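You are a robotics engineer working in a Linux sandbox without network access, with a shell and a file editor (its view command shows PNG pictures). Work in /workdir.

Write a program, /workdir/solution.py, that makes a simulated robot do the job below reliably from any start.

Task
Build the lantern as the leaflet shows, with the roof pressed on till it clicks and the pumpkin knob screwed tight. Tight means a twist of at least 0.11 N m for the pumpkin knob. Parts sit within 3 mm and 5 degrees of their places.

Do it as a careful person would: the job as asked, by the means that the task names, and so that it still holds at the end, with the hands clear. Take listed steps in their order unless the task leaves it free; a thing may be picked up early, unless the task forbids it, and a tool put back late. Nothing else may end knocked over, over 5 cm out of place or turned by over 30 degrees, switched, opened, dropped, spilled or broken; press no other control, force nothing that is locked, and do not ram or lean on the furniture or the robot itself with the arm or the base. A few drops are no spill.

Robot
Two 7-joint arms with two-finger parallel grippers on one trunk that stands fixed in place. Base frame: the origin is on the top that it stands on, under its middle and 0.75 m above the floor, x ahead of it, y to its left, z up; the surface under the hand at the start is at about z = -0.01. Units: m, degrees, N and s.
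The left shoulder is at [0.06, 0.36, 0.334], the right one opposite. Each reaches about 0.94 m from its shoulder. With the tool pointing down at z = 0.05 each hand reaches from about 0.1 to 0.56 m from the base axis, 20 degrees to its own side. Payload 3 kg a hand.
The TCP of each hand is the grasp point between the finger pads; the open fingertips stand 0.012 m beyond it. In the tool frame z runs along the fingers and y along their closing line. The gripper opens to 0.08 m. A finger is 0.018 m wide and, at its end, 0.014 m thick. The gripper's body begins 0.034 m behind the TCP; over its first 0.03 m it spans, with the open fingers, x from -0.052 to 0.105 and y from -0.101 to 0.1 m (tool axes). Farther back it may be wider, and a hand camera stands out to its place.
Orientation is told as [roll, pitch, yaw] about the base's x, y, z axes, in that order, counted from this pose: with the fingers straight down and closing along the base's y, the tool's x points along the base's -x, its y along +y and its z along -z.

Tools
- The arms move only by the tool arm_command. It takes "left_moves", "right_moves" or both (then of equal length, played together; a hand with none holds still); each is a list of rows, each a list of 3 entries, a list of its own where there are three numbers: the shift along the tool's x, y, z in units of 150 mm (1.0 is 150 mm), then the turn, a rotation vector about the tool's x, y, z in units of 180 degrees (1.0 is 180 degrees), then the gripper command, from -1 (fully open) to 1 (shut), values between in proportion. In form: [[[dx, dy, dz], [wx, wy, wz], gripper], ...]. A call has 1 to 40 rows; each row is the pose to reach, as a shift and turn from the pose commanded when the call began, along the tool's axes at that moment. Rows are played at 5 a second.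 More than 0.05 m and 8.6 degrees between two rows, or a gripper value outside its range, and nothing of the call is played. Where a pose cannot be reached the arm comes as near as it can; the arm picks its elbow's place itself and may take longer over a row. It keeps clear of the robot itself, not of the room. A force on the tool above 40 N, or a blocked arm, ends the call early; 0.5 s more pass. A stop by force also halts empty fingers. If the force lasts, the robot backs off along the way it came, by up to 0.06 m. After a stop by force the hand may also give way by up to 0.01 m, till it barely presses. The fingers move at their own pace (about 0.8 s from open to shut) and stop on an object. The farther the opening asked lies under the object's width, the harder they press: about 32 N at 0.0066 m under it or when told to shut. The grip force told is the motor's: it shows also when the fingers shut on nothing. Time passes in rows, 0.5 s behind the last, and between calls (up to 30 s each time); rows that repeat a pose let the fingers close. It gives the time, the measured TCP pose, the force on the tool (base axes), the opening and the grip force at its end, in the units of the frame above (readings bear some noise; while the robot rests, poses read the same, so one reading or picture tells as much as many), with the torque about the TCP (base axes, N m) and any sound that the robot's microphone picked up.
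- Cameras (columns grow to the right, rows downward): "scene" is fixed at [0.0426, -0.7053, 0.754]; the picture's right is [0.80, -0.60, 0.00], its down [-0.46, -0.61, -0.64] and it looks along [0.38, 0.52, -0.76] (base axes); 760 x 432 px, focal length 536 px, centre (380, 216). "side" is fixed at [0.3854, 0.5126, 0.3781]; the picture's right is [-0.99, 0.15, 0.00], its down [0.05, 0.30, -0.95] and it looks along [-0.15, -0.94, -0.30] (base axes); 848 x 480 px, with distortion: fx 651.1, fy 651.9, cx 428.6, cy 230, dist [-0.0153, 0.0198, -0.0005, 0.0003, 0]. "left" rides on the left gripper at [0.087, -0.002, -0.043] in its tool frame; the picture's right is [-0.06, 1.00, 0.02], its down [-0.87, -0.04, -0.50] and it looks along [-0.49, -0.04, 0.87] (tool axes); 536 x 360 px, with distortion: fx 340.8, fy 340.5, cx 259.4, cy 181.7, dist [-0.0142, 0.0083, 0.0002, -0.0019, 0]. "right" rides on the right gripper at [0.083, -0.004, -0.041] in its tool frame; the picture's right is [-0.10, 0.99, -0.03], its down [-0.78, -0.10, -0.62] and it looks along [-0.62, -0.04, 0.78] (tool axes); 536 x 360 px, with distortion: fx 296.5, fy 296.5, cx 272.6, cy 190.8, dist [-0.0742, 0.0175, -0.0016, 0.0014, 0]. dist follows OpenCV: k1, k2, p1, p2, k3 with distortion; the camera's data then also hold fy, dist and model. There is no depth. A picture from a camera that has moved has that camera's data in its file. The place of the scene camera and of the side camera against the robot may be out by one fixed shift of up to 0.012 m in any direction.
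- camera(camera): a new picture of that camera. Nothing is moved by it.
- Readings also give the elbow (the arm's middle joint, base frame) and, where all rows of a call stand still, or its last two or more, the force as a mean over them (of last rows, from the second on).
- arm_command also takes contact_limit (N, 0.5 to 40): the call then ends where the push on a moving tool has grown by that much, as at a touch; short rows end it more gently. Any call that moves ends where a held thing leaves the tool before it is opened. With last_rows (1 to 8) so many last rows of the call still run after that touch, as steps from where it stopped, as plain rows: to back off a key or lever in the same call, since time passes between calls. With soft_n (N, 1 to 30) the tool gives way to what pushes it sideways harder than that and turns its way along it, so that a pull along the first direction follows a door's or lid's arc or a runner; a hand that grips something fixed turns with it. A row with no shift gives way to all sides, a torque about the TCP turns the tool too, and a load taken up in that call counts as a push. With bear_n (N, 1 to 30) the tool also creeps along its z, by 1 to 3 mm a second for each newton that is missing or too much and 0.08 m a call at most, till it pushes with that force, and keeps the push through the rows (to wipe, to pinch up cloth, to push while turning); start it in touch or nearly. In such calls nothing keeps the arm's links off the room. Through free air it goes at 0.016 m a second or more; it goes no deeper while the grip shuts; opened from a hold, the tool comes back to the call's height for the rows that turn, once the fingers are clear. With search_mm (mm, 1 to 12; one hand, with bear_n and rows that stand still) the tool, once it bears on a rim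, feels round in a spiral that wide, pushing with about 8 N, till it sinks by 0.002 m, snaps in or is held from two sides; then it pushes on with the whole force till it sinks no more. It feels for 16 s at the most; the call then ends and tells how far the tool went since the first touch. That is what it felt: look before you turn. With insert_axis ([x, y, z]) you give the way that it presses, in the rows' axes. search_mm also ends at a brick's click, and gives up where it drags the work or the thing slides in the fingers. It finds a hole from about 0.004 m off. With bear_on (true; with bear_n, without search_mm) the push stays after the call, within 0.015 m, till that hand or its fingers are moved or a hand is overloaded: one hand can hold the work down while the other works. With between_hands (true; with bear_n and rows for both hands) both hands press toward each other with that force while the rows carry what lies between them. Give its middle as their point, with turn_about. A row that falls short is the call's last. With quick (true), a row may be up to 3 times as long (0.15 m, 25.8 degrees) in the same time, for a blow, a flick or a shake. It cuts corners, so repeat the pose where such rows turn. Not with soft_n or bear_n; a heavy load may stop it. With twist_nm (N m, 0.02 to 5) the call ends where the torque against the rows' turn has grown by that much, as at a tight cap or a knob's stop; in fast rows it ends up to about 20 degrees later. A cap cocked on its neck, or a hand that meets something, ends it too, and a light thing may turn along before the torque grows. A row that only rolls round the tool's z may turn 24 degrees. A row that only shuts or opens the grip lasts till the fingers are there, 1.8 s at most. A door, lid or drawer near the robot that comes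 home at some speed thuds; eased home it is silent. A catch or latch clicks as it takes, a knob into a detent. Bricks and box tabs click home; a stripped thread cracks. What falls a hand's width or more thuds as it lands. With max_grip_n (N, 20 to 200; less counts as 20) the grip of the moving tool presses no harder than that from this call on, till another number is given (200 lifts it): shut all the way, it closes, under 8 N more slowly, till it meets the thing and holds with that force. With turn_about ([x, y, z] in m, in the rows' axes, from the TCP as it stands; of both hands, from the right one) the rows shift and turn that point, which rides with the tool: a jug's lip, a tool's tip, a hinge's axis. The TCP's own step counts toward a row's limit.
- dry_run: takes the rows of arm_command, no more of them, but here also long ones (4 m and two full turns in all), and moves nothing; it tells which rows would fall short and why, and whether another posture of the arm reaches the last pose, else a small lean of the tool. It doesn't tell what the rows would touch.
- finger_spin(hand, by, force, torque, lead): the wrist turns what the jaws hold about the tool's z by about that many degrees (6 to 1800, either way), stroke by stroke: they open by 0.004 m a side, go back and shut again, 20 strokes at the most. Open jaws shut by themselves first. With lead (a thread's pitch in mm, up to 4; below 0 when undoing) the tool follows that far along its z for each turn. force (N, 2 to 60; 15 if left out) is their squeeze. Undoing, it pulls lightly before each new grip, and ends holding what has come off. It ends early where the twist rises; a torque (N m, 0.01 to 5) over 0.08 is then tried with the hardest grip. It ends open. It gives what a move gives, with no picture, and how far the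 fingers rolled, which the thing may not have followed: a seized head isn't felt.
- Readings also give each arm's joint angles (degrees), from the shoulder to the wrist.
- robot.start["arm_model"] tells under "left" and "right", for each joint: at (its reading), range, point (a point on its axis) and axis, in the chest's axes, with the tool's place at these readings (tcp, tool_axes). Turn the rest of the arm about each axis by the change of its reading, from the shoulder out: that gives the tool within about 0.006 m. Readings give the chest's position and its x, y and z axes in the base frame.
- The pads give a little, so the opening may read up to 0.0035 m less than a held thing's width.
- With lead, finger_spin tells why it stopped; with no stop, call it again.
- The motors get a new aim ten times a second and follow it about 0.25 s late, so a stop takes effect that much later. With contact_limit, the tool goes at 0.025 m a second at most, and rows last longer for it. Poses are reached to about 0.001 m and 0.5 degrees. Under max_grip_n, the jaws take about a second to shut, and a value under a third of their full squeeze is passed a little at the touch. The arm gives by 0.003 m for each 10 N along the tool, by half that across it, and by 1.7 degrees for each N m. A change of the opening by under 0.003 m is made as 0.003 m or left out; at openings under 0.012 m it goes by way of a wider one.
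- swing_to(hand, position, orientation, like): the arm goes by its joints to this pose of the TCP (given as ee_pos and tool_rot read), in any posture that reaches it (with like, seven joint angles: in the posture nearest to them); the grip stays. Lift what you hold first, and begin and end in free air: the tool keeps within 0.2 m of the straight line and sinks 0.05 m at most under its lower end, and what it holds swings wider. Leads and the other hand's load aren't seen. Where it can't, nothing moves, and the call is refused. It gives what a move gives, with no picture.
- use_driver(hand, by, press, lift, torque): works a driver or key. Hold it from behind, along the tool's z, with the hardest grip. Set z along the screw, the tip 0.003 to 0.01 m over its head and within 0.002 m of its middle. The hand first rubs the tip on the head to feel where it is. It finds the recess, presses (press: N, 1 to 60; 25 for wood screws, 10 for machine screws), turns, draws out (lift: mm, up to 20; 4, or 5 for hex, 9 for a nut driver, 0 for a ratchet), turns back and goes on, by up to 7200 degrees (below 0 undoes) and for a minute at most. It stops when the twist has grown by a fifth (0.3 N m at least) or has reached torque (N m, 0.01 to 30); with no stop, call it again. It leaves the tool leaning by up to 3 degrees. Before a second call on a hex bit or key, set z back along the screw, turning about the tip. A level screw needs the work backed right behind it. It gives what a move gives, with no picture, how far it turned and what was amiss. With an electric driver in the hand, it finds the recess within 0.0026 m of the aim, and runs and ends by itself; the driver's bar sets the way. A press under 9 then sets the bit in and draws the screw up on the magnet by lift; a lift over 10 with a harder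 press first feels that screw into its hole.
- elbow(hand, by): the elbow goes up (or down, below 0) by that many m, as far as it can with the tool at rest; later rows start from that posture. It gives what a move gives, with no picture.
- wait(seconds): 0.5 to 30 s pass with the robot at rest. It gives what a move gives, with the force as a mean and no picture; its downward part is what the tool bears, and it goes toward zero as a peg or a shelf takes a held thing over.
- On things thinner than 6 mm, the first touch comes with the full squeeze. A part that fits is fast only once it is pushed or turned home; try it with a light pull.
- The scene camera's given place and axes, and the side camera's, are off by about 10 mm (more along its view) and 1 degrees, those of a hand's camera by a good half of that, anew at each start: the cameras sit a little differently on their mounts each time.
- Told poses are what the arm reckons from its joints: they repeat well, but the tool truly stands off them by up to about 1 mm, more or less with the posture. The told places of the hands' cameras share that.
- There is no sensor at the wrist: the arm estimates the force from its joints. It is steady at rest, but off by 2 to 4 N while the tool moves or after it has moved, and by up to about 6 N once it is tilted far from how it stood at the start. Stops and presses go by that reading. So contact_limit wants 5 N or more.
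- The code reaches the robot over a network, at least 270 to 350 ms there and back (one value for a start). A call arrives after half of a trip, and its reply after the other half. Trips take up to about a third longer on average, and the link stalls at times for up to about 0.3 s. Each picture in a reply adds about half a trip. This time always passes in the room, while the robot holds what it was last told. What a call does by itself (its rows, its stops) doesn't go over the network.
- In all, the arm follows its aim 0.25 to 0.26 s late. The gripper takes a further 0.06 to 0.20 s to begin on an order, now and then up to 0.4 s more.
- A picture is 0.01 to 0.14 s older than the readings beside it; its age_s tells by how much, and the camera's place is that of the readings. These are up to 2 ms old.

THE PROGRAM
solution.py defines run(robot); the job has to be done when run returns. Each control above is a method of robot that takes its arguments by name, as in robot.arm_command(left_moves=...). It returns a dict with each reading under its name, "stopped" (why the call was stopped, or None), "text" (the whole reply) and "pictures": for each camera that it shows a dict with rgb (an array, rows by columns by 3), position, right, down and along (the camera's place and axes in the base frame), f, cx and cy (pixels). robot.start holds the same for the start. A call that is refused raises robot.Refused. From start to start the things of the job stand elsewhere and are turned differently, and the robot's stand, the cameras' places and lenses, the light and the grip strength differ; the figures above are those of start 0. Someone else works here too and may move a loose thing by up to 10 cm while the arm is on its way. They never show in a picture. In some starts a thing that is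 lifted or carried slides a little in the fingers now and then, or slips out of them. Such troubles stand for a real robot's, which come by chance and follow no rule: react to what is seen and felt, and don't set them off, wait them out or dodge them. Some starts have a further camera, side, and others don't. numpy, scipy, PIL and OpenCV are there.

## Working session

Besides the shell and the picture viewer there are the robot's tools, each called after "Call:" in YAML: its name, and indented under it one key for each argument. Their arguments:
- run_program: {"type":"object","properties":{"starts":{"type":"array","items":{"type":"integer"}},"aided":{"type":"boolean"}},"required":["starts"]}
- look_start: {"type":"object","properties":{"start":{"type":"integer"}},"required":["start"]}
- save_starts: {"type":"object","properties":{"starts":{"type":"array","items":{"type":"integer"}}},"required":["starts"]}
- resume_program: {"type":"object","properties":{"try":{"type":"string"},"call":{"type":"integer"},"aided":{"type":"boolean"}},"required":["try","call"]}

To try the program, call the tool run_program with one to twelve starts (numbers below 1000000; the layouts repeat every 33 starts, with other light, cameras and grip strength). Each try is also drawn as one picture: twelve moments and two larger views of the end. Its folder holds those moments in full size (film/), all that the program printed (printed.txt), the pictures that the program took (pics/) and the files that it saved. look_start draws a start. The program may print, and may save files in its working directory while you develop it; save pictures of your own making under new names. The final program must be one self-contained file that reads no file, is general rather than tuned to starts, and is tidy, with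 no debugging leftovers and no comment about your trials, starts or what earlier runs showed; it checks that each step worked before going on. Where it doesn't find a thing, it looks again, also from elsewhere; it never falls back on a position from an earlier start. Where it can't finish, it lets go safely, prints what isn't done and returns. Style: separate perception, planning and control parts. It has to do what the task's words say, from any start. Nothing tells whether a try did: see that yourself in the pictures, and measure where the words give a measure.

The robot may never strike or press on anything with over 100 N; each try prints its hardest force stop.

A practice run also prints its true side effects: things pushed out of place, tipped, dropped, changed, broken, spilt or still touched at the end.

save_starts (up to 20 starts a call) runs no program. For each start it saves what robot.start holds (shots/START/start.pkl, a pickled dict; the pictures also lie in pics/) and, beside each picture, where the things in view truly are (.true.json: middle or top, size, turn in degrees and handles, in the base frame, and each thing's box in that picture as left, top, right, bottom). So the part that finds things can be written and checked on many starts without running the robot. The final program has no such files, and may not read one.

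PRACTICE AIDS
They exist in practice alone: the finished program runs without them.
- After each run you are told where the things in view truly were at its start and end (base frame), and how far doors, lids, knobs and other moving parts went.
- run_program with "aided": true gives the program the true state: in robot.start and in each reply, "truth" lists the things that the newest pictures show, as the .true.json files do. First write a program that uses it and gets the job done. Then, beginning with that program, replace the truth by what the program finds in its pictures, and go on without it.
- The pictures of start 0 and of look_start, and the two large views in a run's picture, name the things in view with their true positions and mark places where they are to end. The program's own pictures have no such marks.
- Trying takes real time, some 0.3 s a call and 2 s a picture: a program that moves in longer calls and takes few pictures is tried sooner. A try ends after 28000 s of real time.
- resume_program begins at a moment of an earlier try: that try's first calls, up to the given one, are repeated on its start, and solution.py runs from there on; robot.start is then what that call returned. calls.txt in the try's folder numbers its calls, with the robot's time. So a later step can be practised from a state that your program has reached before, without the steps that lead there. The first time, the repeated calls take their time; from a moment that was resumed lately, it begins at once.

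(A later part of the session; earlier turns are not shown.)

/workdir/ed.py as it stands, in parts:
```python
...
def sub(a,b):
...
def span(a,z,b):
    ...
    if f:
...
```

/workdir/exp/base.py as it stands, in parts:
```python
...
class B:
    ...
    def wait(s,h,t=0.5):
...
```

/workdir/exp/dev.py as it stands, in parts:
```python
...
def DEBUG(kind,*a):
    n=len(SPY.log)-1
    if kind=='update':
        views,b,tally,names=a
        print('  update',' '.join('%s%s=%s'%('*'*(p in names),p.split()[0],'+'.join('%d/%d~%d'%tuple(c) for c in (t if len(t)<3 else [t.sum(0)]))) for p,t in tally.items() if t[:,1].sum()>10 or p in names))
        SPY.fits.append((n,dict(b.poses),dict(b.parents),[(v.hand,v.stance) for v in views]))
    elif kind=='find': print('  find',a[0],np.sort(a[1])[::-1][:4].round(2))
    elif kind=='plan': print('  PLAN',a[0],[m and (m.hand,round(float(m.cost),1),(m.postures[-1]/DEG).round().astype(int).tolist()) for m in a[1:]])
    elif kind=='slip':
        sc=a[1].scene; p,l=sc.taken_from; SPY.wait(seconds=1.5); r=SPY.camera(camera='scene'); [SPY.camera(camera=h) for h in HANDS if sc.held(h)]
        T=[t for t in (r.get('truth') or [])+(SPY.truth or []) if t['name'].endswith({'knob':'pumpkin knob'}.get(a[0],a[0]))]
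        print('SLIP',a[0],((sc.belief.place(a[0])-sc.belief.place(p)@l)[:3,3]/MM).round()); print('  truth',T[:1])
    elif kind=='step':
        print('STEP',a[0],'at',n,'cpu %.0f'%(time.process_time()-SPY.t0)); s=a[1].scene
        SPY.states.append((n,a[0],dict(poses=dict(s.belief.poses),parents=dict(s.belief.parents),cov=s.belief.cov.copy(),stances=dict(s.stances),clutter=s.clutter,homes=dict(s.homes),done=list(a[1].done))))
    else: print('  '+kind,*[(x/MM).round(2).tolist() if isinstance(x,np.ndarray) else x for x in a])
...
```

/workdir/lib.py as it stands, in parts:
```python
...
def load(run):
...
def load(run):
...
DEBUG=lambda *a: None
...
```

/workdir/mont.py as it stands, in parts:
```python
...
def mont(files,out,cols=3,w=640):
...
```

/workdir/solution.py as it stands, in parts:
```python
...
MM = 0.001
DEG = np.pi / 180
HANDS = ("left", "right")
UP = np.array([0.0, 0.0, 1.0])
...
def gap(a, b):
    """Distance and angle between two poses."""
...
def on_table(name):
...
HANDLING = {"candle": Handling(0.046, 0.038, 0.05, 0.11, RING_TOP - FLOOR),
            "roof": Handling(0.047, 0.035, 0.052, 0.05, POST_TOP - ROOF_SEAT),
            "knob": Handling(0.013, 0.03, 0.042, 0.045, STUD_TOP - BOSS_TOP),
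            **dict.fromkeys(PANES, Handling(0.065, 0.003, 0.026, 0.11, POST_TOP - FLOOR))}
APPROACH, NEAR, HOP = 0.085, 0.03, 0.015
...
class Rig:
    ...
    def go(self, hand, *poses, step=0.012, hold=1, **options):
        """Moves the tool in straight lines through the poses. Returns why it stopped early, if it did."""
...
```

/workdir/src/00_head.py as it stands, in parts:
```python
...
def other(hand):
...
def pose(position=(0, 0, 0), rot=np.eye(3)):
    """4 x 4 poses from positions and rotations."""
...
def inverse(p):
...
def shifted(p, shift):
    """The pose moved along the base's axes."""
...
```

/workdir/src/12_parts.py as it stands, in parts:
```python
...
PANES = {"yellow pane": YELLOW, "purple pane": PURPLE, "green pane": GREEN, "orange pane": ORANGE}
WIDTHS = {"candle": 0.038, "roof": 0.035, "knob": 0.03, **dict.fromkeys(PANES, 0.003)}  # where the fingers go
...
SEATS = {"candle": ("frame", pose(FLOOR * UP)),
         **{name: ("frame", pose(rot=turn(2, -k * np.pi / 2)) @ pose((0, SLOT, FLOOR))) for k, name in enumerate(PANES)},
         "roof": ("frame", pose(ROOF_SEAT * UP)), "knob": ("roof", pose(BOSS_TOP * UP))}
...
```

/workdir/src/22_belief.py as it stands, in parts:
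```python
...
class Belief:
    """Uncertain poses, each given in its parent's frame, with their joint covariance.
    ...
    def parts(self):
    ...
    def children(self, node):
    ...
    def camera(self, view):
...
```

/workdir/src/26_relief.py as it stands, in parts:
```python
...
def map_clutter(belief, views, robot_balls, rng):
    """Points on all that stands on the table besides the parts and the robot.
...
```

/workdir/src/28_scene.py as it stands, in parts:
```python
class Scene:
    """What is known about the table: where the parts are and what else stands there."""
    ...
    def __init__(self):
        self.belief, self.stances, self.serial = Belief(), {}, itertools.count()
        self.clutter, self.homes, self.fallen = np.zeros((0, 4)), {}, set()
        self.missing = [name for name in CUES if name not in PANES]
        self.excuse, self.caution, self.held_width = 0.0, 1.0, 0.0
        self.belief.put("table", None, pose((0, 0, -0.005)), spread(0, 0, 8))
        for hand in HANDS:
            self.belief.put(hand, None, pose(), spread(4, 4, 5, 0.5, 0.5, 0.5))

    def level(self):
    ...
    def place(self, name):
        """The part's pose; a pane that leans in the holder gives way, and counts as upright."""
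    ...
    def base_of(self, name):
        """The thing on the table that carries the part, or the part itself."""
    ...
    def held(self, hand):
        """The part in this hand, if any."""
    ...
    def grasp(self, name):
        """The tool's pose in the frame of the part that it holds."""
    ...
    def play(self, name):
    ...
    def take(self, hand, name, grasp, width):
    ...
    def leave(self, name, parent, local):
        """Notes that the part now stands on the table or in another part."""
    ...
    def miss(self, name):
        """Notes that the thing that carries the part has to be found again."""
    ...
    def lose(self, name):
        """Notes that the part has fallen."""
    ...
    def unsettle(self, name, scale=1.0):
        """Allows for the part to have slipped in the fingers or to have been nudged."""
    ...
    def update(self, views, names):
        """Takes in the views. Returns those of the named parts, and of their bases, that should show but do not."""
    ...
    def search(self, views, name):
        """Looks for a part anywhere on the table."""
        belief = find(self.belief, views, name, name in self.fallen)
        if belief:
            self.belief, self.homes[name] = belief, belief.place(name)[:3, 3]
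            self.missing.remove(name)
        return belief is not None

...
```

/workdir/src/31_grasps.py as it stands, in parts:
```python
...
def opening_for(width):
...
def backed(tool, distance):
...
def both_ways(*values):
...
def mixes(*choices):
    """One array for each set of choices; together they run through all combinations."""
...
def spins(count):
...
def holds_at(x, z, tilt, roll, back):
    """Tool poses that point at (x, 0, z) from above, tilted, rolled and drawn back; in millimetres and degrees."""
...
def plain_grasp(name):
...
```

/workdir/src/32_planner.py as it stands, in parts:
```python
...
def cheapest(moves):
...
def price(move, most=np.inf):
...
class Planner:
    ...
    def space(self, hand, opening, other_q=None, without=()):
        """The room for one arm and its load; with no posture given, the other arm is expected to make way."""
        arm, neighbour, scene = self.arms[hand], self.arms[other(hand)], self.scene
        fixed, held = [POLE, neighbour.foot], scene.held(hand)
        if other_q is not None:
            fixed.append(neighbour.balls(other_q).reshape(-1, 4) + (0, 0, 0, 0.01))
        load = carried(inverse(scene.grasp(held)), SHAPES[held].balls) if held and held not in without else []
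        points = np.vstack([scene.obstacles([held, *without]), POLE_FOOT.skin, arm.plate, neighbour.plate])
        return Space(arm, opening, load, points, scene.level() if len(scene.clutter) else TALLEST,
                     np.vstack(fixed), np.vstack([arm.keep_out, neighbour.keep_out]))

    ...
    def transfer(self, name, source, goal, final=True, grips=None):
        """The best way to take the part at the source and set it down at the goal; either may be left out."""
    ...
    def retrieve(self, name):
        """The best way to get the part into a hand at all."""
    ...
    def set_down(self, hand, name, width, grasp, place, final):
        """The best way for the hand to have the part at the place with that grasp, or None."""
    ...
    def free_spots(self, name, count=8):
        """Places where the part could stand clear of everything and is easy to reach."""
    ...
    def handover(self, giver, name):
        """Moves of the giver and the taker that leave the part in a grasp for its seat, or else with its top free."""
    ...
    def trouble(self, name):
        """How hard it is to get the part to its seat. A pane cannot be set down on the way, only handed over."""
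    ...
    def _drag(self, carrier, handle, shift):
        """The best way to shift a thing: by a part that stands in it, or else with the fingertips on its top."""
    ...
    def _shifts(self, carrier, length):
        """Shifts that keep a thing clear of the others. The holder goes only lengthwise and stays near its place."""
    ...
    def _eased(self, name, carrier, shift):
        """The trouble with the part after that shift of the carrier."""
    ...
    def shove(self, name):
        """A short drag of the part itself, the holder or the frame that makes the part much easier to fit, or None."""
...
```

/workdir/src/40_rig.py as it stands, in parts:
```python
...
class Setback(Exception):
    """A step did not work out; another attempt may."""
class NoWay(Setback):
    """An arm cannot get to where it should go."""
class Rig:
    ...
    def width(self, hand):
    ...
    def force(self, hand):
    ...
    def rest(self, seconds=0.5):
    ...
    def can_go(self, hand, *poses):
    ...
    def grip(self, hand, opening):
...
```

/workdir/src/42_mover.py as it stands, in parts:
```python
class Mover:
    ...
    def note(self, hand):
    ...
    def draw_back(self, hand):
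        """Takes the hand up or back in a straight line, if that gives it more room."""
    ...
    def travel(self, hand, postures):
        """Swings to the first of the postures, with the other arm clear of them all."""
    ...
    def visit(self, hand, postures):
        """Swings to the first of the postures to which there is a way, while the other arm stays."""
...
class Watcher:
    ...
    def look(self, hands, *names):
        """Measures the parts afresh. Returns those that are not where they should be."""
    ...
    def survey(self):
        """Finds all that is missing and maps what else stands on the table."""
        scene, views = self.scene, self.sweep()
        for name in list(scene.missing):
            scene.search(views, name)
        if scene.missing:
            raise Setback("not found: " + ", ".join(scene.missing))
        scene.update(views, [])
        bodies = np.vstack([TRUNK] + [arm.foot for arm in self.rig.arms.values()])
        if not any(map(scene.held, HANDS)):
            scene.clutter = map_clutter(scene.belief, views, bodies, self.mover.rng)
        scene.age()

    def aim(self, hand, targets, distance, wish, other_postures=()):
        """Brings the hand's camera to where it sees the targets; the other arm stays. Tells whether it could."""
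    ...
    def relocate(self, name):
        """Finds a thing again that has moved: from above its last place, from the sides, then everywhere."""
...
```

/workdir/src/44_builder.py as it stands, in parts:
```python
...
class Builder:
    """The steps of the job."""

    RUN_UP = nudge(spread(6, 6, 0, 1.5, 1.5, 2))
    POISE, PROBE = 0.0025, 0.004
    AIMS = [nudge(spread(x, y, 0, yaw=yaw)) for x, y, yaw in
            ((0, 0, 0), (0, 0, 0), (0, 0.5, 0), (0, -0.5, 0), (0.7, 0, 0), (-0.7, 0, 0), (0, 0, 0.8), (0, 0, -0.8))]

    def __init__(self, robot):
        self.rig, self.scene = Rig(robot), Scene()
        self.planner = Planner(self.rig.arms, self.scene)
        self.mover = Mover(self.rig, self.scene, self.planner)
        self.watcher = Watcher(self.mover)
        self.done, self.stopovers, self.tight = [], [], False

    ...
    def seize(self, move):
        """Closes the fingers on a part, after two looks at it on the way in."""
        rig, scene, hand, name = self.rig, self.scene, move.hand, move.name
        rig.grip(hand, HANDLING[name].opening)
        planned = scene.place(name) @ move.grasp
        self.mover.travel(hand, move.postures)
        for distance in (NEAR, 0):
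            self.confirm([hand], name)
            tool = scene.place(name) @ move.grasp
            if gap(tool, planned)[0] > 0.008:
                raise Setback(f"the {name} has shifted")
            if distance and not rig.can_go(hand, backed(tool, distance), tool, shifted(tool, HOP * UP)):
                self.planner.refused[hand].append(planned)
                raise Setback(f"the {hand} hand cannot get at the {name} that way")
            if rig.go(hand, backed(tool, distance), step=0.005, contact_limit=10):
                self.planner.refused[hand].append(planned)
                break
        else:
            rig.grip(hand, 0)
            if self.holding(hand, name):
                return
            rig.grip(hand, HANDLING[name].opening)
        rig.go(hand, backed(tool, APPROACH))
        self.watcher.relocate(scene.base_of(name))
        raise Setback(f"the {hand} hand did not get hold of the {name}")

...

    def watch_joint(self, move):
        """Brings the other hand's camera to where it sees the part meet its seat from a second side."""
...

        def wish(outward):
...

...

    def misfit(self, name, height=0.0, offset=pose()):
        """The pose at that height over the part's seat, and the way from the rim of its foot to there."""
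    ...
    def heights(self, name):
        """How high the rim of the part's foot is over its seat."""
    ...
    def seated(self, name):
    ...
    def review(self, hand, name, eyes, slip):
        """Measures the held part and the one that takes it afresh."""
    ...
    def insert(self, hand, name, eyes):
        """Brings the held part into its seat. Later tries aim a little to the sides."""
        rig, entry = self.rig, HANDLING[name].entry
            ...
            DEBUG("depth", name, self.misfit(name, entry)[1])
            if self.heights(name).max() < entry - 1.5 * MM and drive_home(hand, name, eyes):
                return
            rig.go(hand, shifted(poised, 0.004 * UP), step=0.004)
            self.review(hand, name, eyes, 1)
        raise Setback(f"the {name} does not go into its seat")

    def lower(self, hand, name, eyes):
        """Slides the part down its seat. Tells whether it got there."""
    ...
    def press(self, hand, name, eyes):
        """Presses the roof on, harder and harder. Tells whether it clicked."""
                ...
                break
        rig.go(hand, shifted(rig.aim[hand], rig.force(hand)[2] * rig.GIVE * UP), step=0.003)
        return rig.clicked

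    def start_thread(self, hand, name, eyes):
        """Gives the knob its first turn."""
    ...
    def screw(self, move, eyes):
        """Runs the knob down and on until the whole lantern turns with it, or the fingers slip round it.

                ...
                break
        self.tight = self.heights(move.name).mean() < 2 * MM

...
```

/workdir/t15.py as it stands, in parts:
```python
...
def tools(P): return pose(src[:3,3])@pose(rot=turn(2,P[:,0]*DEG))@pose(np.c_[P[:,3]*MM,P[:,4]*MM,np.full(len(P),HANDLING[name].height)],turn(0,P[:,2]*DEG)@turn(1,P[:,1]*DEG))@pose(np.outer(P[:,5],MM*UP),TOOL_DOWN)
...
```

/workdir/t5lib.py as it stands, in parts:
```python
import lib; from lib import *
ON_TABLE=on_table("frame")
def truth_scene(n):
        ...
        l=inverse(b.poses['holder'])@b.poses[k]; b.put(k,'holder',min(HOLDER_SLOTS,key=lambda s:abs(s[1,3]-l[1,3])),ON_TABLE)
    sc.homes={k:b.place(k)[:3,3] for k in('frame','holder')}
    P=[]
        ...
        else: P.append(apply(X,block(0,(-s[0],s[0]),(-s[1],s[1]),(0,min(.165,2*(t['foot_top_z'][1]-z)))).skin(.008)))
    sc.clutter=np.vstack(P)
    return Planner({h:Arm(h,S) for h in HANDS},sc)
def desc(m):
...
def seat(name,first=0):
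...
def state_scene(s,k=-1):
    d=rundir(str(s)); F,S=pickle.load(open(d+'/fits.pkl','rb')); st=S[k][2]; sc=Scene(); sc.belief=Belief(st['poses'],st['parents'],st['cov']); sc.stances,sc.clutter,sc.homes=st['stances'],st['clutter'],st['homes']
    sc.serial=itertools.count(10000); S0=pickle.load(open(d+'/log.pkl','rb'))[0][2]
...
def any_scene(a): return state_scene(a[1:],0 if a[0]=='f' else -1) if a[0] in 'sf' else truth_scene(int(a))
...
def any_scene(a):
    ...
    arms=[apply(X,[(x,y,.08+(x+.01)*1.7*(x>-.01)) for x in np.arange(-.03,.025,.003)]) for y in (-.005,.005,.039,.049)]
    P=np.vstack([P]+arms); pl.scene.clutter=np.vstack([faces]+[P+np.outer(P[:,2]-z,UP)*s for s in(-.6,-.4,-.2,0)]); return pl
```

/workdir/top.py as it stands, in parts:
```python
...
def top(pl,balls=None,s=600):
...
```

```bash
cd /workdir && python3 - <<'E'
from ed import *
sub('''            self.belief, self.homes[name] = belief, belief.place(name)[:3, 3]
''','''            dragged = self.belief.place(name)[:3, 3] - self.homes[name] if name in self.homes else 0
            self.belief, self.homes[name] = belief, belief.place(name)[:3, 3] - dragged
''')
sub('''        for name in list(scene.missing):
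''','''        needed = [name for name in scene.belief.children("table") if name != "holder" or scene.belief.children(name)]
        for name in scene.update(views, needed):
            scene.miss(name)
        for name in list(scene.missing):
''')
span('        self.done, self.stopovers, self.tight','    def watch_joint(','''        self.done, self.fast, self.stopovers, self.drags = [], set(), [], 0

    def holding(self, hand, width):
        return max(width - 0.005, 0.4 * width) < self.rig.width(hand) < width + 0.0025

    def check_grip(self, hand, name):
        if not self.holding(hand, self.scene.held_width):
            self.mover.note(hand)
            DEBUG("slip", name, self)
            self.scene.lose(name)
            self.rig.grip(hand, opening_for(self.scene.held_width))
            raise Setback(f"the {name} slipped out of the fingers")

    def confirm(self, hands, *names):
        """Looks at the parts. What has moved is noted for a search, and the step starts afresh."""
        scene = self.scene
        for name in self.watcher.look(hands, *names):
            if name == names[0] and scene.belief.parents[name] != "grip" and scene.excuse and name != scene.base_of(name):
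                scene.lose(name)
            scene.miss(name)
            scene.excuse = min(scene.excuse + 0.5, 1)
            raise Setback(f"the {name} was not where it had been")

    def check_way(self, hand, planned, *poses):
        if not self.rig.can_go(hand, *poses):
            self.planner.refused[hand].append(planned)
            raise Setback(f"the {hand} arm cannot go on from this posture")

    def approach(self, move):
        """Brings the fingers to the part, with two looks at it on the way in. Tells whether nothing was in the way."""
        rig, scene, hand, name = self.rig, self.scene, move.hand, move.name
        rig.grip(hand, opening_for(move.width))
        planned = scene.place(name) @ move.grasp
        if not scene.held(other(hand)):
            self.mover.travel(hand, move.postures)
        elif not self.mover.visit(hand, move.postures[:1]):
            self.planner.refused[hand].append(planned)
            raise NoWay(f"the {hand} hand finds no way to the other")
        for distance in (NEAR, 0):
            self.confirm([hand], name)
            tool = scene.place(name) @ move.grasp
            if gap(tool, planned)[0] > 0.008 or gap(tool, planned)[1] > 12 * DEG:
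                raise Setback(f"the {name} has shifted")
            if distance:
                self.check_way(hand, planned, backed(tool, distance), tool)
            if rig.go(hand, backed(tool, distance), step=0.005, contact_limit=10):
                self.planner.refused[hand].append(planned)
                return False
        return True

    def touch_down(self, hand):
        """Lowers the hand by a millimetre at a time until it bears on something. Tells whether it does."""
        rig, forces = self.rig, []
        while len(forces) < 2 * HOVER / MM:
            rig.go(hand, shifted(rig.aim[hand], -MM * UP), hold=3)
            forces.append(rig.force(hand)[2])
            if forces[-1] > forces[0] + 2.5:
                return True
        return False

    def seize(self, move):
        """Closes the fingers on a part or, for a move with no width, sets their tips on it."""
        rig, hand = self.rig, move.hand
        if self.approach(move):
            rig.grip(hand, 0)
            if self.holding(hand, move.width) if move.width else self.touch_down(hand):
                return
            rig.grip(hand, opening_for(move.width))
        rig.go(hand, backed(rig.aim[hand], 2 * NEAR))
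        self.scene.miss(move.name)
        raise Setback(f"the {hand} hand did not get hold of the {move.name}")

    def pick(self, move):
        self.seize(move)
        self.scene.take(move.hand, move.name, move.grasp, move.width)
        raised = shifted(self.rig.aim[move.hand], HOP * UP)
        self.rig.go(move.hand, raised, backed(raised, APPROACH - HOP), step=0.008)
        self.scene.caution = 1.0
        self.check_grip(move.hand, move.name)

    def hand_over(self, give, take):
        """Passes the held part into the other hand."""
        rig, scene, name = self.rig, self.scene, give.name
        self.mover.travel(give.hand, give.postures[::-1])
        self.check_grip(give.hand, name)
        scene.unsettle(name)
        self.watcher.look([give.hand], name)
        scene.unsettle(name, 0.5)
        self.seize(take)
        scene.take(take.hand, name, inverse(scene.place(name)) @ rig.aim[take.hand], take.width)
        rig.grip(give.hand, opening_for(give.width))
        rig.go(give.hand, backed(rig.aim[give.hand], APPROACH), step=0.008)

    def let_go(self, move):
        self.rig.grip(move.hand, min(move.width + 0.013, opening_for(move.width)))
        raised = shifted(self.rig.aim[move.hand], HOP * UP)
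        self.rig.go(move.hand, raised, backed(raised, 0.045))

    def drag(self, move):
        """Slides a part over the table, together with what it stands in."""
        rig, scene, hand = self.rig, self.scene, move.hand
        carrier, shift = scene.base_of(move.name), (move.place - scene.place(move.name))[:3, 3]
        self.drags += 1
        self.seize(move)
        start = rig.tool(hand)
        rig.go(hand, shifted(rig.aim[hand], shift), step=0.003, contact_limit=22)
        scene.belief.poses[carrier] = shifted(scene.belief.poses[carrier], (rig.tool(hand) - start)[:3, 3] * (1, 1, 0))
        for part in scene.belief.children(carrier):
            scene.unsettle(part)
        self.let_go(move)
        scene.caution = 1.0
        if move.width:
            self.confirm([hand], move.name)
        else:
            scene.miss(move.name)

    def put_aside(self, move):
        """Stands the held part on the table."""
        rig, scene, hand, name = self.rig, self.scene, move.hand, move.name
        self.mover.travel(hand, move.postures)
        self.check_grip(hand, name)
        self.check_way(hand, move.place @ move.grasp, move.place @ move.grasp)
        scene.unsettle(name)
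        self.watcher.look([hand], name)
        tool = move.place @ scene.grasp(name)
        if not rig.go(hand, shifted(tool, 0.02 * UP), shifted(tool, 0.005 * UP), step=0.005, contact_limit=10):
            rig.go(hand, tool, step=0.001, contact_limit=10)
        scene.leave(name, "table", inverse(scene.belief.place("table")) @ move.place)
        self.let_go(move)

''')
sub('''        rig.grip(hand, HANDLING[name].opening)
        rig.go(hand, tools[0])
        rig.grip(hand, 0)
        if not self.holding(hand, name):''','''        rig.grip(hand, opening_for(WIDTHS[name]))
        rig.go(hand, tools[0])
        rig.grip(hand, 0)
        if not self.holding(hand, WIDTHS[name]):''')
sub('''        rig.go(hand, shifted(rig.aim[hand], rig.force(hand)[2] * rig.GIVE * UP), step=0.003)
''','''        rig.go(hand, shifted(rig.aim[hand], rig.force(hand)[2] * rig.GIVE * UP), step=0.003)
        if rig.clicked:
            self.fast.add(name)
''')
span('        self.tight = self.heights',None,'''        if self.heights(move.name).mean() < 2 * MM:
            self.fast.add(move.name)

    def fit(self, move):
        """Takes the held part to its seat and leaves it there; a knob that is on its stud is screwed on."""
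        scene, hand, name = self.scene, move.hand, move.name
        (carrier, local), planned = SEATS[name], move.place @ move.grasp
        self.mover.travel(hand, move.postures)
        self.check_way(hand, planned, planned)
        eyes = self.watch_joint(move)
        if scene.held(hand):
            self.review(hand, name, eyes, 1)
            if not self.insert(hand, name, eyes):
                self.planner.refused[hand].append(planned)
                raise Setback(f"the {name} does not go into its seat")
            scene.leave(name, carrier, shifted(local, self.heights(name).mean() * (name == "knob") * UP))
        else:
            self.confirm(eyes, name)
        try:
            if name == "knob":
                self.screw(move, eyes)
        finally:
            self.let_go(move)
        self.confirm(eyes, name)
        if not self.finished(name):
            raise Setback(f"the {name} is not seated")
        self.done.append(name)

    def finished(self, name):
        DEBUG("seated", name, self.misfit(name)[1])
        return self.seated(name) and (name in self.fast or name not in ("roof", "knob"))

    def stopover(self, hand, name):
        """The move that stands the held part on a free spot, or None."""
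        scene, spots, self.stopovers = self.scene, self.stopovers + self.planner.free_spots(name), []
        moves = (self.planner.set_down(hand, name, scene.held_width, scene.grasp(name), spot, False) for spot in spots)
        return next(filter(None, moves), None)

    def deliver(self, hand, name):
        """Fits the held part or, where the grasp is not right for that, sets it down or hands it over."""
        scene, planner, move = self.scene, self.planner, None
        self.check_grip(hand, name)
        if scene.held_width == WIDTHS[name] and not self.stopovers:
            move = planner.set_down(hand, name, WIDTHS[name], scene.grasp(name), scene.seat(name), True)
        if price(move) > 8:
            if name not in PANES and (aside := self.stopover(hand, name)):
                return self.put_aside(aside)
            if name != "roof" and (meeting := planner.handover(hand, name)):
                DEBUG("plan", "handover", *meeting)
                return self.hand_over(*meeting)
        if not move:
            raise Setback(f"the {hand} hand cannot bring the {name} to its seat")
        return self.fit(move)

    def rework(self, name):
        """Has another look at a part that has been left in its seat, and sets right what is amiss."""
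        scene, planner = self.scene, self.planner
        scene.unsettle(name)
        scene.miss(name)
        self.watcher.relocate("frame")
        if self.finished(name):
            self.done.append(name)
        elif name == "knob" and (move := cheapest(
                planner.set_down(hand, name, WIDTHS[name], plain_grasp(name), scene.seat(name), True) for hand in HANDS)):
            self.fit(move)
        elif name == "roof" and name in self.fast and (move := planner.retrieve(name)):
            self.seize(move)
            self.press(move.hand, name, [move.hand])
            self.let_go(move)
        else:
            self.fetch(name)

    def fetch(self, name):
        """Picks the part up, or first makes room for that."""
        scene, planner = self.scene, self.planner
        if self.drags < 4 and (shove := planner.shove(name)):
            DEBUG("plan", "shove", shove)
            return self.drag(shove)
        move = planner.transfer(name, scene.place(name), scene.seat(name))
        relay = planner.relay(name) if price(move) > 4 and name not in PANES else None
        self.stopovers = [relay.place] if price(relay) + 1 < price(move) else []
        move = relay if self.stopovers else move
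        if not move and planner.transfer(name, None, scene.seat(name)):
            move = planner.retrieve(name)
        DEBUG("plan", name, move, relay)
        if move:
            return self.pick(move)
        if scene.caution:
            scene.caution = max(scene.caution - 0.7, 0)
        else:
            self.watcher.survey()
        raise Setback(f"neither hand has room to get the {name} to its seat")

    def advance(self, name):
        """Does the next thing that brings the part nearer to its seat."""
        scene = self.scene
        hand = next(filter(scene.held, HANDS), None)
        if not len(scene.clutter):
            self.watcher.survey()
        elif scene.missing:
            self.watcher.relocate(scene.missing[0])
        elif hand:
            self.deliver(hand, name)
        elif scene.belief.parents[name] == SEATS[name][0]:
            self.rework(name)
        else:
            self.fetch(name)

    def mount(self, name):
        """Works on one part until it is in its seat. Tells whether it got there."""
        self.drags = self.scene.excuse = 0
        for _ in range(self.PATIENCE):
            DEBUG("step", name, self)
            try:
                self.advance(name)
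            except Setback as setback:
                print("Setback:", setback)
            if name in self.done:
                return True
        return False

    def retire(self):
        """Sets down what is still in a hand and takes both hands clear of the work."""
        for hand in filter(self.scene.held, HANDS):
            with suppress(Setback):
                if move := self.stopover(hand, self.scene.held(hand)):
                    self.put_aside(move)
        for hand in HANDS:
            with suppress(Setback):
                self.mover.draw_back(hand)

    def build(self):
        for hand in HANDS:
            tool = self.rig.aim[hand]
            self.rig.go(hand, shifted(tool, max(0.42 - tool[2, 3], 0) * UP), step=0.03)
        all(map(self.mount, SEATS))
        self.retire()


def run(robot):
    builder = Builder(robot)
    builder.build()
    left_over = [name for name in SEATS if name not in builder.done]
    print("Not fitted: " + ", ".join(left_over) if left_over else "The lantern is built.")
''')
sub('''    POISE, PROBE = 0.0025, 0.004
''','''    POISE, PROBE, PATIENCE = 0.0025, 0.004, 30
''')
sub('''        """Brings the held part into its seat. Later tries aim a little to the sides."""''','''        """Brings the held part into its seat, and tells whether it could. Later tries aim a little to the sides."""''')
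sub('''drive_home(hand, name, eyes):
                return
''','''drive_home(hand, name, eyes):
                return True
''')
sub('''            self.review(hand, name, eyes, 1)
        raise Setback(f"the {name} does not go into its seat")

    def lower''','''            self.review(hand, name, eyes, 1)
        return False

    def lower''')
sub('if not len(scene.clutter):\n            self.watcher','if not scene.mapped:\n            self.watcher')
sub('scene.level() if len(scene.clutter) else','scene.level() if scene.mapped else')
sub('scene.clutter = map_clutter(scene.belief, views, bodies, self.mover.rng)','scene.clutter, scene.mapped = map_clutter(scene.belief, views, bodies, self.mover.rng), True')
sub('self.clutter, self.homes, self.fallen = np.zeros((0, 4)), {}, set()','self.clutter, self.mapped, self.homes, self.fallen = np.zeros((0, 4)), False, {}, set()')
# dev
span("        sc=a[1].scene; p,l=sc.taken_from","    elif kind=='step'","""        sc=a[1].scene; SPY.wait(seconds=1.5); r=SPY.camera(camera='scene')
        T=[t for t in (r.get('truth') or []) if t['name'].endswith({'knob':'pumpkin knob'}.get(a[0],a[0]))]
        print('SLIP',a[0],(sc.belief.place(a[0])[:3,3]/MM).round()); print('  truth',T[:1])
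""")
sub("done=list(a[1].done))","done=list(a[1].done),missing=list(s.missing),fallen=set(s.fallen),held_width=s.held_width,fast=set(a[1].fast))")
sub("(m.hand,round(float(m.cost),1),","(m.hand,m.name.split()[0],round(float(m.cost),1),round(m.width/MM),(m.grasp[:3,3]/MM).round().tolist(),m.grasp[:3,2].round(1).tolist(),")
E
cat > exp/res.py <<'E'

def restore(sc,st):
    sc.belief=Belief(st['poses'],st['parents'],st['cov']); sc.stances,sc.homes=dict(st['stances']),dict(st['homes']); c=st['clutter']; sc.clutter=np.pad(c,((0,0),(0,4-c.shape[1]))); sc.serial=itertools.count(10000)
    sc.mapped=len(c)>0; sc.missing=list(st.get('missing',[])); sc.fallen=set(st.get('fallen',[])); sc.held_width=st.get('held_width',WIDTHS[(sc.belief.children('grip')+['knob'])[0]])
def resumed(robot,d,call):
    L=pickle.load(open(f'/workdir/runs/{d}/log.pkl','rb')); F,S=pickle.load(open(f'/workdir/runs/{d}/fits.pkl','rb'))
    robot.start={**L[0][2],**{k:v for k,v in robot.wait(seconds=.5).items() if k.endswith('_width')}}; SPY.log[0]=('start',{},robot.start); B=Builder(robot); B.rig.rest(); B.rig.aim={h:B.rig.tool(h) for h in HANDS}
    st=[s for s in S if s[0]<=call][-1][2]; restore(B.scene,st); B.done=st['done']; B.fast=st.get('fast',set())
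    for h in filter(B.scene.held,HANDS): B.rig.opening[h]=0
    return B
def T(name):
    t=[t for t in SPY.camera(camera='scene').get('truth',[])+SPY.camera(camera='left').get('truth',[]) if t['name']==name]; print('TRUTH',t[:1]); return t[0] if t else None
E
python3 - <<'E'
s=open('/workdir/t5lib.py').read()
s=s.replace('ON_TABLE=on_table("frame")','ON_TABLE=play("frame","table",pose()); exec(open("/workdir/exp/res.py").read())')
s=s.replace("sc.clutter=np.vstack(P)","sc.clutter=np.pad(np.vstack(P),((0,0),(0,1))); sc.mapped=True; sc.missing=[]").replace("for k in('frame','holder')}","for k in b.children('table')}")
s=s.replace("st=S[k][2]; sc=Scene(); sc.belief=Belief(st['poses'],st['parents'],st['cov']); sc.stances,sc.clutter,sc.homes=st['stances'],st['clutter'],st['homes']","st=[x for x in S if len(x[2]['clutter'])][k][2]; sc=Scene(); restore(sc,st)")
s=s.replace("pl.scene.clutter=np.vstack([faces]+[P+np.outer(P[:,2]-z,UP)*s for s in(-.6,-.4,-.2,0)])","pl.scene.clutter=np.pad(np.vstack([faces]+[P+np.outer(P[:,2]-z,UP)*s for s in(-.6,-.4,-.2,0)]),((0,0),(0,1)))")
open('/workdir/t5lib.py','w').write(s)
E
cat > t18.py <<'E'
"""t18.py SCENE... : next plan at last state"""
from t5lib import *
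for a in sys.argv[1:]:
    pl=any_scene(a); sc=pl.scene; name=next(n for n in SEATS if sc.belief.parents[n]!=SEATS[n][0]); t=time.time()
    d=lambda m: m and desc(m)+' w%d'%(m.width/MM)
    print(a,name,sc.belief.parents[name],'trouble %.1f'%pl.trouble(name),'retr',d(pl.retrieve(name)),'seat',d(pl.transfer(name,None,sc.seat(name))),'%.0fs'%(time.time()-t),end=' ')
    m=pl.shove(name); print('shove',m and (m.name,d(m),((m.place-sc.place(m.name))[:2,3]/MM).round()),'%.0fs'%(time.time()-t),flush=True)
E
(timeout 560 python3 t18.py s10 s12 s14 s0 2>&1 | tail -8 > /tmp/a.txt & timeout 560 python3 t18.py s16 r16 s20 r10 2>&1 | tail -8 > /tmp/b.txt; wait); cat /tmp/a.txt /tmp/b.txt
```

```text
                                                                                                            ~^^^^^^^^^^^^^^^^^^^^^^^^^^^^^^^^^^^^^^
  File "/workdir/t18.py", line 5, in <lambda>
    d=lambda m: m and desc(m)+' w%d'%(m.width/MM)
                      ~~~~^^^
  File "/workdir/t5lib.py", line 21, in desc
    return '%s%.1f'%(m.hand[0].upper(),m.cost)+''.join(' %s%.0f'%(k,v) for k,v,e in(('t',np.arcsin(m.grasp[2,0])/DEG,1),('r',np.arcsin(m.grasp[2,1])/DEG,1),('s',m.grasp[0,3]/MM,9),('q',m.postures[-1,4]/DEG,30)) if abs(v)>e)
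                                                                                                                                                                                         ~~~~~~~~~~^^^^^^
IndexError: invalid index to scalar variable.
                                                                                                            ~^^^^^^^^^^^^^^^^^^^^^^^^^^^^^^^^^^^^^^
  File "/workdir/t18.py", line 5, in <lambda>
    d=lambda m: m and desc(m)+' w%d'%(m.width/MM)
                      ~~~~^^^
  File "/workdir/t5lib.py", line 21, in desc
    return '%s%.1f'%(m.hand[0].upper(),m.cost)+''.join(' %s%.0f'%(k,v) for k,v,e in(('t',np.arcsin(m.grasp[2,0])/DEG,1),('r',np.arcsin(m.grasp[2,1])/DEG,1),('s',m.grasp[0,3]/MM,9),('q',m.postures[-1,4]/DEG,30)) if abs(v)>e)
                                                                                                                                                                                         ~~~~~~~~~~^^^^^^
IndexError: invalid index to scalar variable.
```

```bash
cd /workdir && sed -i "s/m.postures\[-1,4\]\/DEG,30/np.ndim(m.postures) and m.postures[-1,4]\/DEG,30/" t5lib.py; cat > par <<'E'
#!/bin/bash
# par SCRIPT args... : runs the script once per arg, two at a time
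s=$1; shift; echo $@ | tr ' ' '\n' | timeout 570 xargs -P2 -I{} sh -c "python3 $s {} 2>&1 | grep -v '\^\^' | tail -${N:-6} | cut -c1-${W:-400} > /tmp/par_{}.txt"; for n in $@; do cat /tmp/par_$n.txt; done
E
chmod +x par; ./par t18.py s10 s12 s14 s16 r16 s20 r10 s0
```

```text
  File "/workdir/t18.py", line 7, in <module>
    m=pl.shove(name); print('shove',m and (m.name,d(m),((m.place-sc.place(m.name))[:2,3]/MM).round()),'%.0fs'%(time.time()-t),flush=True)
  File "/workdir/src/32_planner.py", line 247, in shove
    stages = [[("holder", 0.04), ("frame", 0.036)]] * (now > (5 if name in PANES else 9))
             ~~~~~~~~~~~~~~~~~~~~~~~~~~~~~~~~~~~~~~~^~~~~~~~~~~~~~~~~~~~~~~~~~~~~~~~~~~~~
TypeError: can't multiply sequence by non-int of type 'numpy.bool'
  File "/workdir/t18.py", line 7, in <module>
    m=pl.shove(name); print('shove',m and (m.name,d(m),((m.place-sc.place(m.name))[:2,3]/MM).round()),'%.0fs'%(time.time()-t),flush=True)
  File "/workdir/src/32_planner.py", line 247, in shove
    stages = [[("holder", 0.04), ("frame", 0.036)]] * (now > (5 if name in PANES else 9))
             ~~~~~~~~~~~~~~~~~~~~~~~~~~~~~~~~~~~~~~~^~~~~~~~~~~~~~~~~~~~~~~~~~~~~~~~~~~~~
TypeError: can't multiply sequence by non-int of type 'numpy.bool'
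  File "/workdir/t18.py", line 7, in <module>
    m=pl.shove(name); print('shove',m and (m.name,d(m),((m.place-sc.place(m.name))[:2,3]/MM).round()),'%.0fs'%(time.time()-t),flush=True)
  File "/workdir/src/32_planner.py", line 247, in shove
    stages = [[("holder", 0.04), ("frame", 0.036)]] * (now > (5 if name in PANES else 9))
             ~~~~~~~~~~~~~~~~~~~~~~~~~~~~~~~~~~~~~~~^~~~~~~~~~~~~~~~~~~~~~~~~~~~~~~~~~~~~
TypeError: can't multiply sequence by non-int of type 'numpy.bool'
  File "/workdir/t18.py", line 7, in <module>
    m=pl.shove(name); print('shove',m and (m.name,d(m),((m.place-sc.place(m.name))[:2,3]/MM).round()),'%.0fs'%(time.time()-t),flush=True)
  File "/workdir/src/32_planner.py", line 247, in shove
    stages = [[("holder", 0.04), ("frame", 0.036)]] * (now > (5 if name in PANES else 9))
             ~~~~~~~~~~~~~~~~~~~~~~~~~~~~~~~~~~~~~~~^~~~~~~~~~~~~~~~~~~~~~~~~~~~~~~~~~~~~
TypeError: can't multiply sequence by non-int of type 'numpy.bool'
  File "/workdir/t18.py", line 7, in <module>
    m=pl.shove(name); print('shove',m and (m.name,d(m),((m.place-sc.place(m.name))[:2,3]/MM).round()),'%.0fs'%(time.time()-t),flush=True)
  File "/workdir/src/32_planner.py", line 247, in shove
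    stages = [[("holder", 0.04), ("frame", 0.036)]] * (now > (5 if name in PANES else 9))
             ~~~~~~~~~~~~~~~~~~~~~~~~~~~~~~~~~~~~~~~^~~~~~~~~~~~~~~~~~~~~~~~~~~~~~~~~~~~~
TypeError: can't multiply sequence by non-int of type 'numpy.bool'
    if a[0]!='r': return _any(a)
  File "/workdir/t5lib.py", line 29, in any_scene
    def any_scene(a): return state_scene(a[1:],0 if a[0]=='f' else -1) if a[0] in 'sf' else truth_scene(int(a))
  File "/workdir/t5lib.py", line 26, in state_scene
    d=rundir(str(s)); F,S=pickle.load(open(d+'/fits.pkl','rb')); st=[x for x in S if len(x[2]['clutter'])][k][2]; sc=Scene(); restore(sc,st)
IndexError: list index out of range
  File "/workdir/t18.py", line 7, in <module>
    m=pl.shove(name); print('shove',m and (m.name,d(m),((m.place-sc.place(m.name))[:2,3]/MM).round()),'%.0fs'%(time.time()-t),flush=True)
  File "/workdir/src/32_planner.py", line 247, in shove
    stages = [[("holder", 0.04), ("frame", 0.036)]] * (now > (5 if name in PANES else 9))
             ~~~~~~~~~~~~~~~~~~~~~~~~~~~~~~~~~~~~~~~^~~~~~~~~~~~~~~~~~~~~~~~~~~~~~~~~~~~~
TypeError: can't multiply sequence by non-int of type 'numpy.bool'
  File "/workdir/t18.py", line 7, in <module>
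    m=pl.shove(name); print('shove',m and (m.name,d(m),((m.place-sc.place(m.name))[:2,3]/MM).round()),'%.0fs'%(time.time()-t),flush=True)
  File "/workdir/src/32_planner.py", line 247, in shove
    stages = [[("holder", 0.04), ("frame", 0.036)]] * (now > (5 if name in PANES else 9))
             ~~~~~~~~~~~~~~~~~~~~~~~~~~~~~~~~~~~~~~~^~~~~~~~~~~~~~~~~~~~~~~~~~~~~~~~~~~~~
TypeError: can't multiply sequence by non-int of type 'numpy.bool'
```

```bash
cd /workdir && python3 - <<'E'
from ed import *
sub('''[[("holder", 0.04), ("frame", 0.036)]] * (now > (5 if name in PANES else 9))''','''[[("holder", 0.04), ("frame", 0.036)]] if now > (5 if name in PANES else 9) else []''')
E
N=2 ./par t18.py s10 s12 s14 s16 r16 r20 r10 s0
```

```text
s10 candle table trouble 20.0 retr None seat L0.0 w38 2s shove None 6s
s12 green pane holder trouble 12.8 retr L4.2 t20 s30 q69 w3 seat L1.3 s-15 w3 3s shove None 12s
s14 orange pane holder trouble 46.0 retr L0.0 w3 seat None 3s shove ('purple pane', 'L0.7 w3', array([37.,  1.])) 22s
s16 knob table trouble 20.0 retr None seat L0.0 w30 4s shove None 47s
r16 knob table trouble 20.0 retr None seat L0.0 w30 4s shove None 48s
r20 candle table trouble 1.9 retr L1.8 t15 q43 w38 seat L0.0 w38 6s shove None 10s
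r10 candle table trouble 20.0 retr None seat L0.0 w38 2s shove None 5s
s0 roof table trouble 2.1 retr L2.1 t-20 w35 seat L0.0 w35 1s shove None 2s
```

```bash
cd /workdir && cat > /tmp/q.py <<'E'
import sys; sys.path.insert(0,'/workdir')
from t5lib import *
if sys.argv[1]=='10':
  for a,c in (('r10',1),('s10',0),('s10',.3),('s10',1)):
    pl=any_scene(a); sc=pl.scene; sc.caution=c; P=sc.place('candle'); print(a,c,P[:3,3],end=' ')
    for w,zs in ((.008,(69.5,)),(.038,(46,53,58))):
      for roll in (0,8,15):
        best=[]
        for tilt in (0,15,30,45,60):
            h=holds_at(*mixes((0,),zs,both_ways(tilt),both_ways(roll),(0,))); m=pl.transfer('candle',P,None,grips=Grips(w,np.zeros(len(h)),spins(24)@h[:,None]))
            if m: best.append('t%d:%.1f'%(tilt,m.cost))
        print('| w%d r%d'%(w/MM,roll),*best,end=' ')
    print()
else:
  for a,c in (('r16',1),('s16',0)):
    pl=any_scene(a); sc=pl.scene; sc.caution=c
    for L in (.04,.08):
        for s in pl._shifts('knob',L): m=pl._drag('knob','knob',s); print((s[:2]/MM).round(),'%.1f'%pl._eased('knob','knob',s),desc(m),end='; ')
    print()
E
W=900 ./par /tmp/q.py 10 16
```

```text
r10 1 [ 0.1254 -0.4524 -0.007 ] | w8 r0 | w8 r8 t45:3.4 | w8 r15 t45:2.7 | w38 r0 | w38 r8 | w38 r15 
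s10 0 [ 0.1254 -0.4524 -0.007 ] | w8 r0 | w8 r8 | w8 r15 | w38 r0 | w38 r8 | w38 r15 
s10 0.3 [ 0.1254 -0.4524 -0.007 ] | w8 r0 | w8 r8 | w8 r15 | w38 r0 | w38 r8 | w38 r15 
s10 1 [ 0.1254 -0.4524 -0.007 ] | w8 r0 | w8 r8 | w8 r15 | w38 r0 | w38 r8 | w38 r15 
[-28. -28.] 20.0 Linf; [80.  0.] 2.0 Linf; 
[-28. -28.] 20.0 Linf; [80.  0.] 2.0 Linf; 
```

```bash
cd /workdir && cat top.py t15.py | cut -c1-250; python3 top.py s10 s16 s20 2>&1 | tail -3
```

```text
from t5lib import *
def top(pl,balls=None,s=600):
    im=np.full((int(.85*s),int(1.0*s),3),255,np.uint8); px=lambda p:(int((.2-p[1])*s),int((.7-p[0])*s))
    for p in np.vstack([pl.scene.clutter,POLE_FOOT.skin,pl.arms['right'].plate]): cv2.circle(im,px(p),1,(int(200-p[2]*600),)*3,-1)
    col={'frame':(0,0,0),'roof':(90,40,0),'candle':(120,200,220),'knob':(0,100,255),'holder':(90,150,200),'yellow pane':(0,220,220),'purple pane':(200,0,150),'green pane':(0,180,0),'orange pane':(0,60,255)}
    for k in sorted(pl.scene.belief.parts(),key=lambda k:k in PANES):
        for p in apply(pl.scene.belief.place(k),SHAPES[k].skin): cv2.circle(im,px(p),1,col[k],-1)
    cv2.circle(im,px((.06,-.36)),int(.06*s),(0,0,0))
    for b in ([] if balls is None else balls): cv2.circle(im,px(b),int(b[3]*s),(255,0,0))
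    return im
if __name__=='__main__': mont([top(any_scene(n)) for n in sys.argv[1:]],'v/a.png',3,600)
from t5lib import *
pl=any_scene(sys.argv[1]); name=sys.argv[2]; src=pl.scene.place(name); print(src[:3,3]); rng=np.random.default_rng(0)
for k in SEATS:
    if k==name: break
    pl.scene.belief.put(k,*SEATS[k],ON_TABLE)
def tools(P): return pose(src[:3,3])@pose(rot=turn(2,P[:,0]*DEG))@pose(np.c_[P[:,3]*MM,P[:,4]*MM,np.full(len(P),HANDLING[name].height)],turn(0,P[:,2]*DEG)@turn(1,P[:,1]*DEG))@pose(np.outer(P[:,5],MM*UP),TOOL_DOWN)
for label,op,ro,yo,de in [('stem',.016,r,0,23+8*(name=='candle')) for r in (0,10,20)]:
    sp=pl.space('left',op,without=[name]); lo=np.array([-180,-60,-ro,-5,-yo,0]); hi=np.array([180,60,ro,5,yo,de])
    P=rng.uniform(lo,hi,(6000,6))
    for it in range(7):
        r=np.concatenate([sp.hand_room(T) for T in np.array_split(tools(P),10)]); o=np.argsort(-r)[:60]; B=P[o]; P=np.vstack([B,(B.repeat(30,0)+rng.normal(0,1,(1800,6))*(8,6,4,2,5,2)*.75**it).clip(lo,hi)])
    T=tools(B[:20]); print(label,(r[o[0]]/MM).round(1),B[0].round(),[pl.space(h,op,without=[name]).reach(T[:,None])[0].min().round(1) for h in HANDS])
    return _nx.concatenate(arrs, 0, dtype=dtype, casting=casting)
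           ~~~~~~~~~~~~~~~^^^^^^^^^^^^^^^^^^^^^^^^^^^^^^^^^^^^^^^
ValueError: all the input array dimensions except for the concatenation axis must match exactly, but along dimension 1, the array at index 0 has size 4 and the array at index 1 has size 3
```

View /workdir/v/a.png

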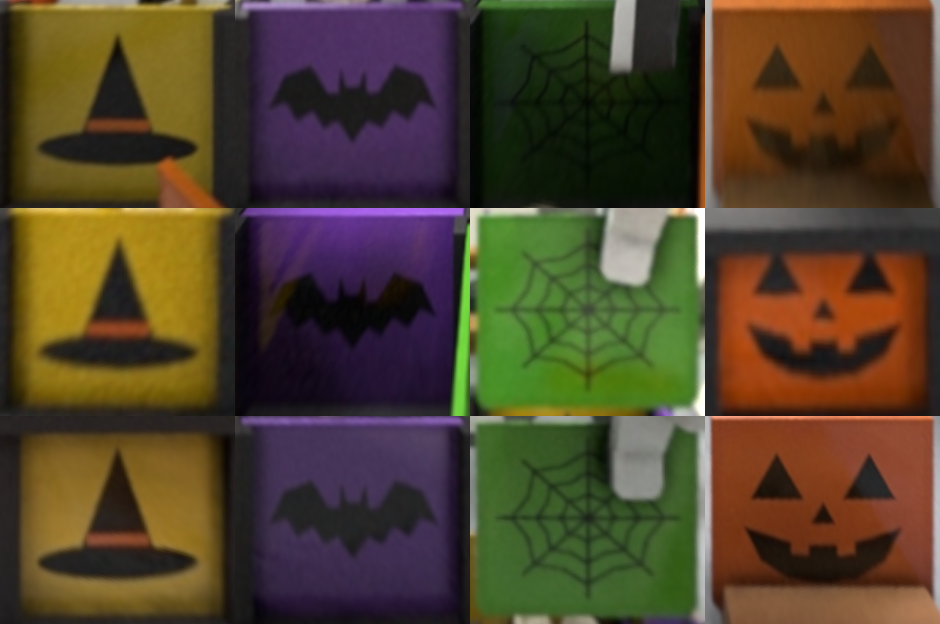

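```bash
cd /workdir && sed -i 's/pl.scene.clutter,POLE/pl.scene.clutter[:,:3],POLE/' top.py && cat > /tmp/q.py <<'E'
import sys; sys.path.insert(0,'/workdir')
from top import *
ims=[top(any_scene(n)) for n in ('r10','r16','r20')]
for n in (10,16,20):
    S=pickle.load(open(f'shots/{n}/start.pkl','rb')); im=S['pictures']['scene']['rgb'][...,::-1]; ims.append(np.pad(cv2.resize(im,(600,341)),((0,169),(0,0),(0,0))))
mont(ims,'v/a.png',3,600)
E
python3 /tmp/q.py 2>&1 | tail -3
```

```text
(no output)
```

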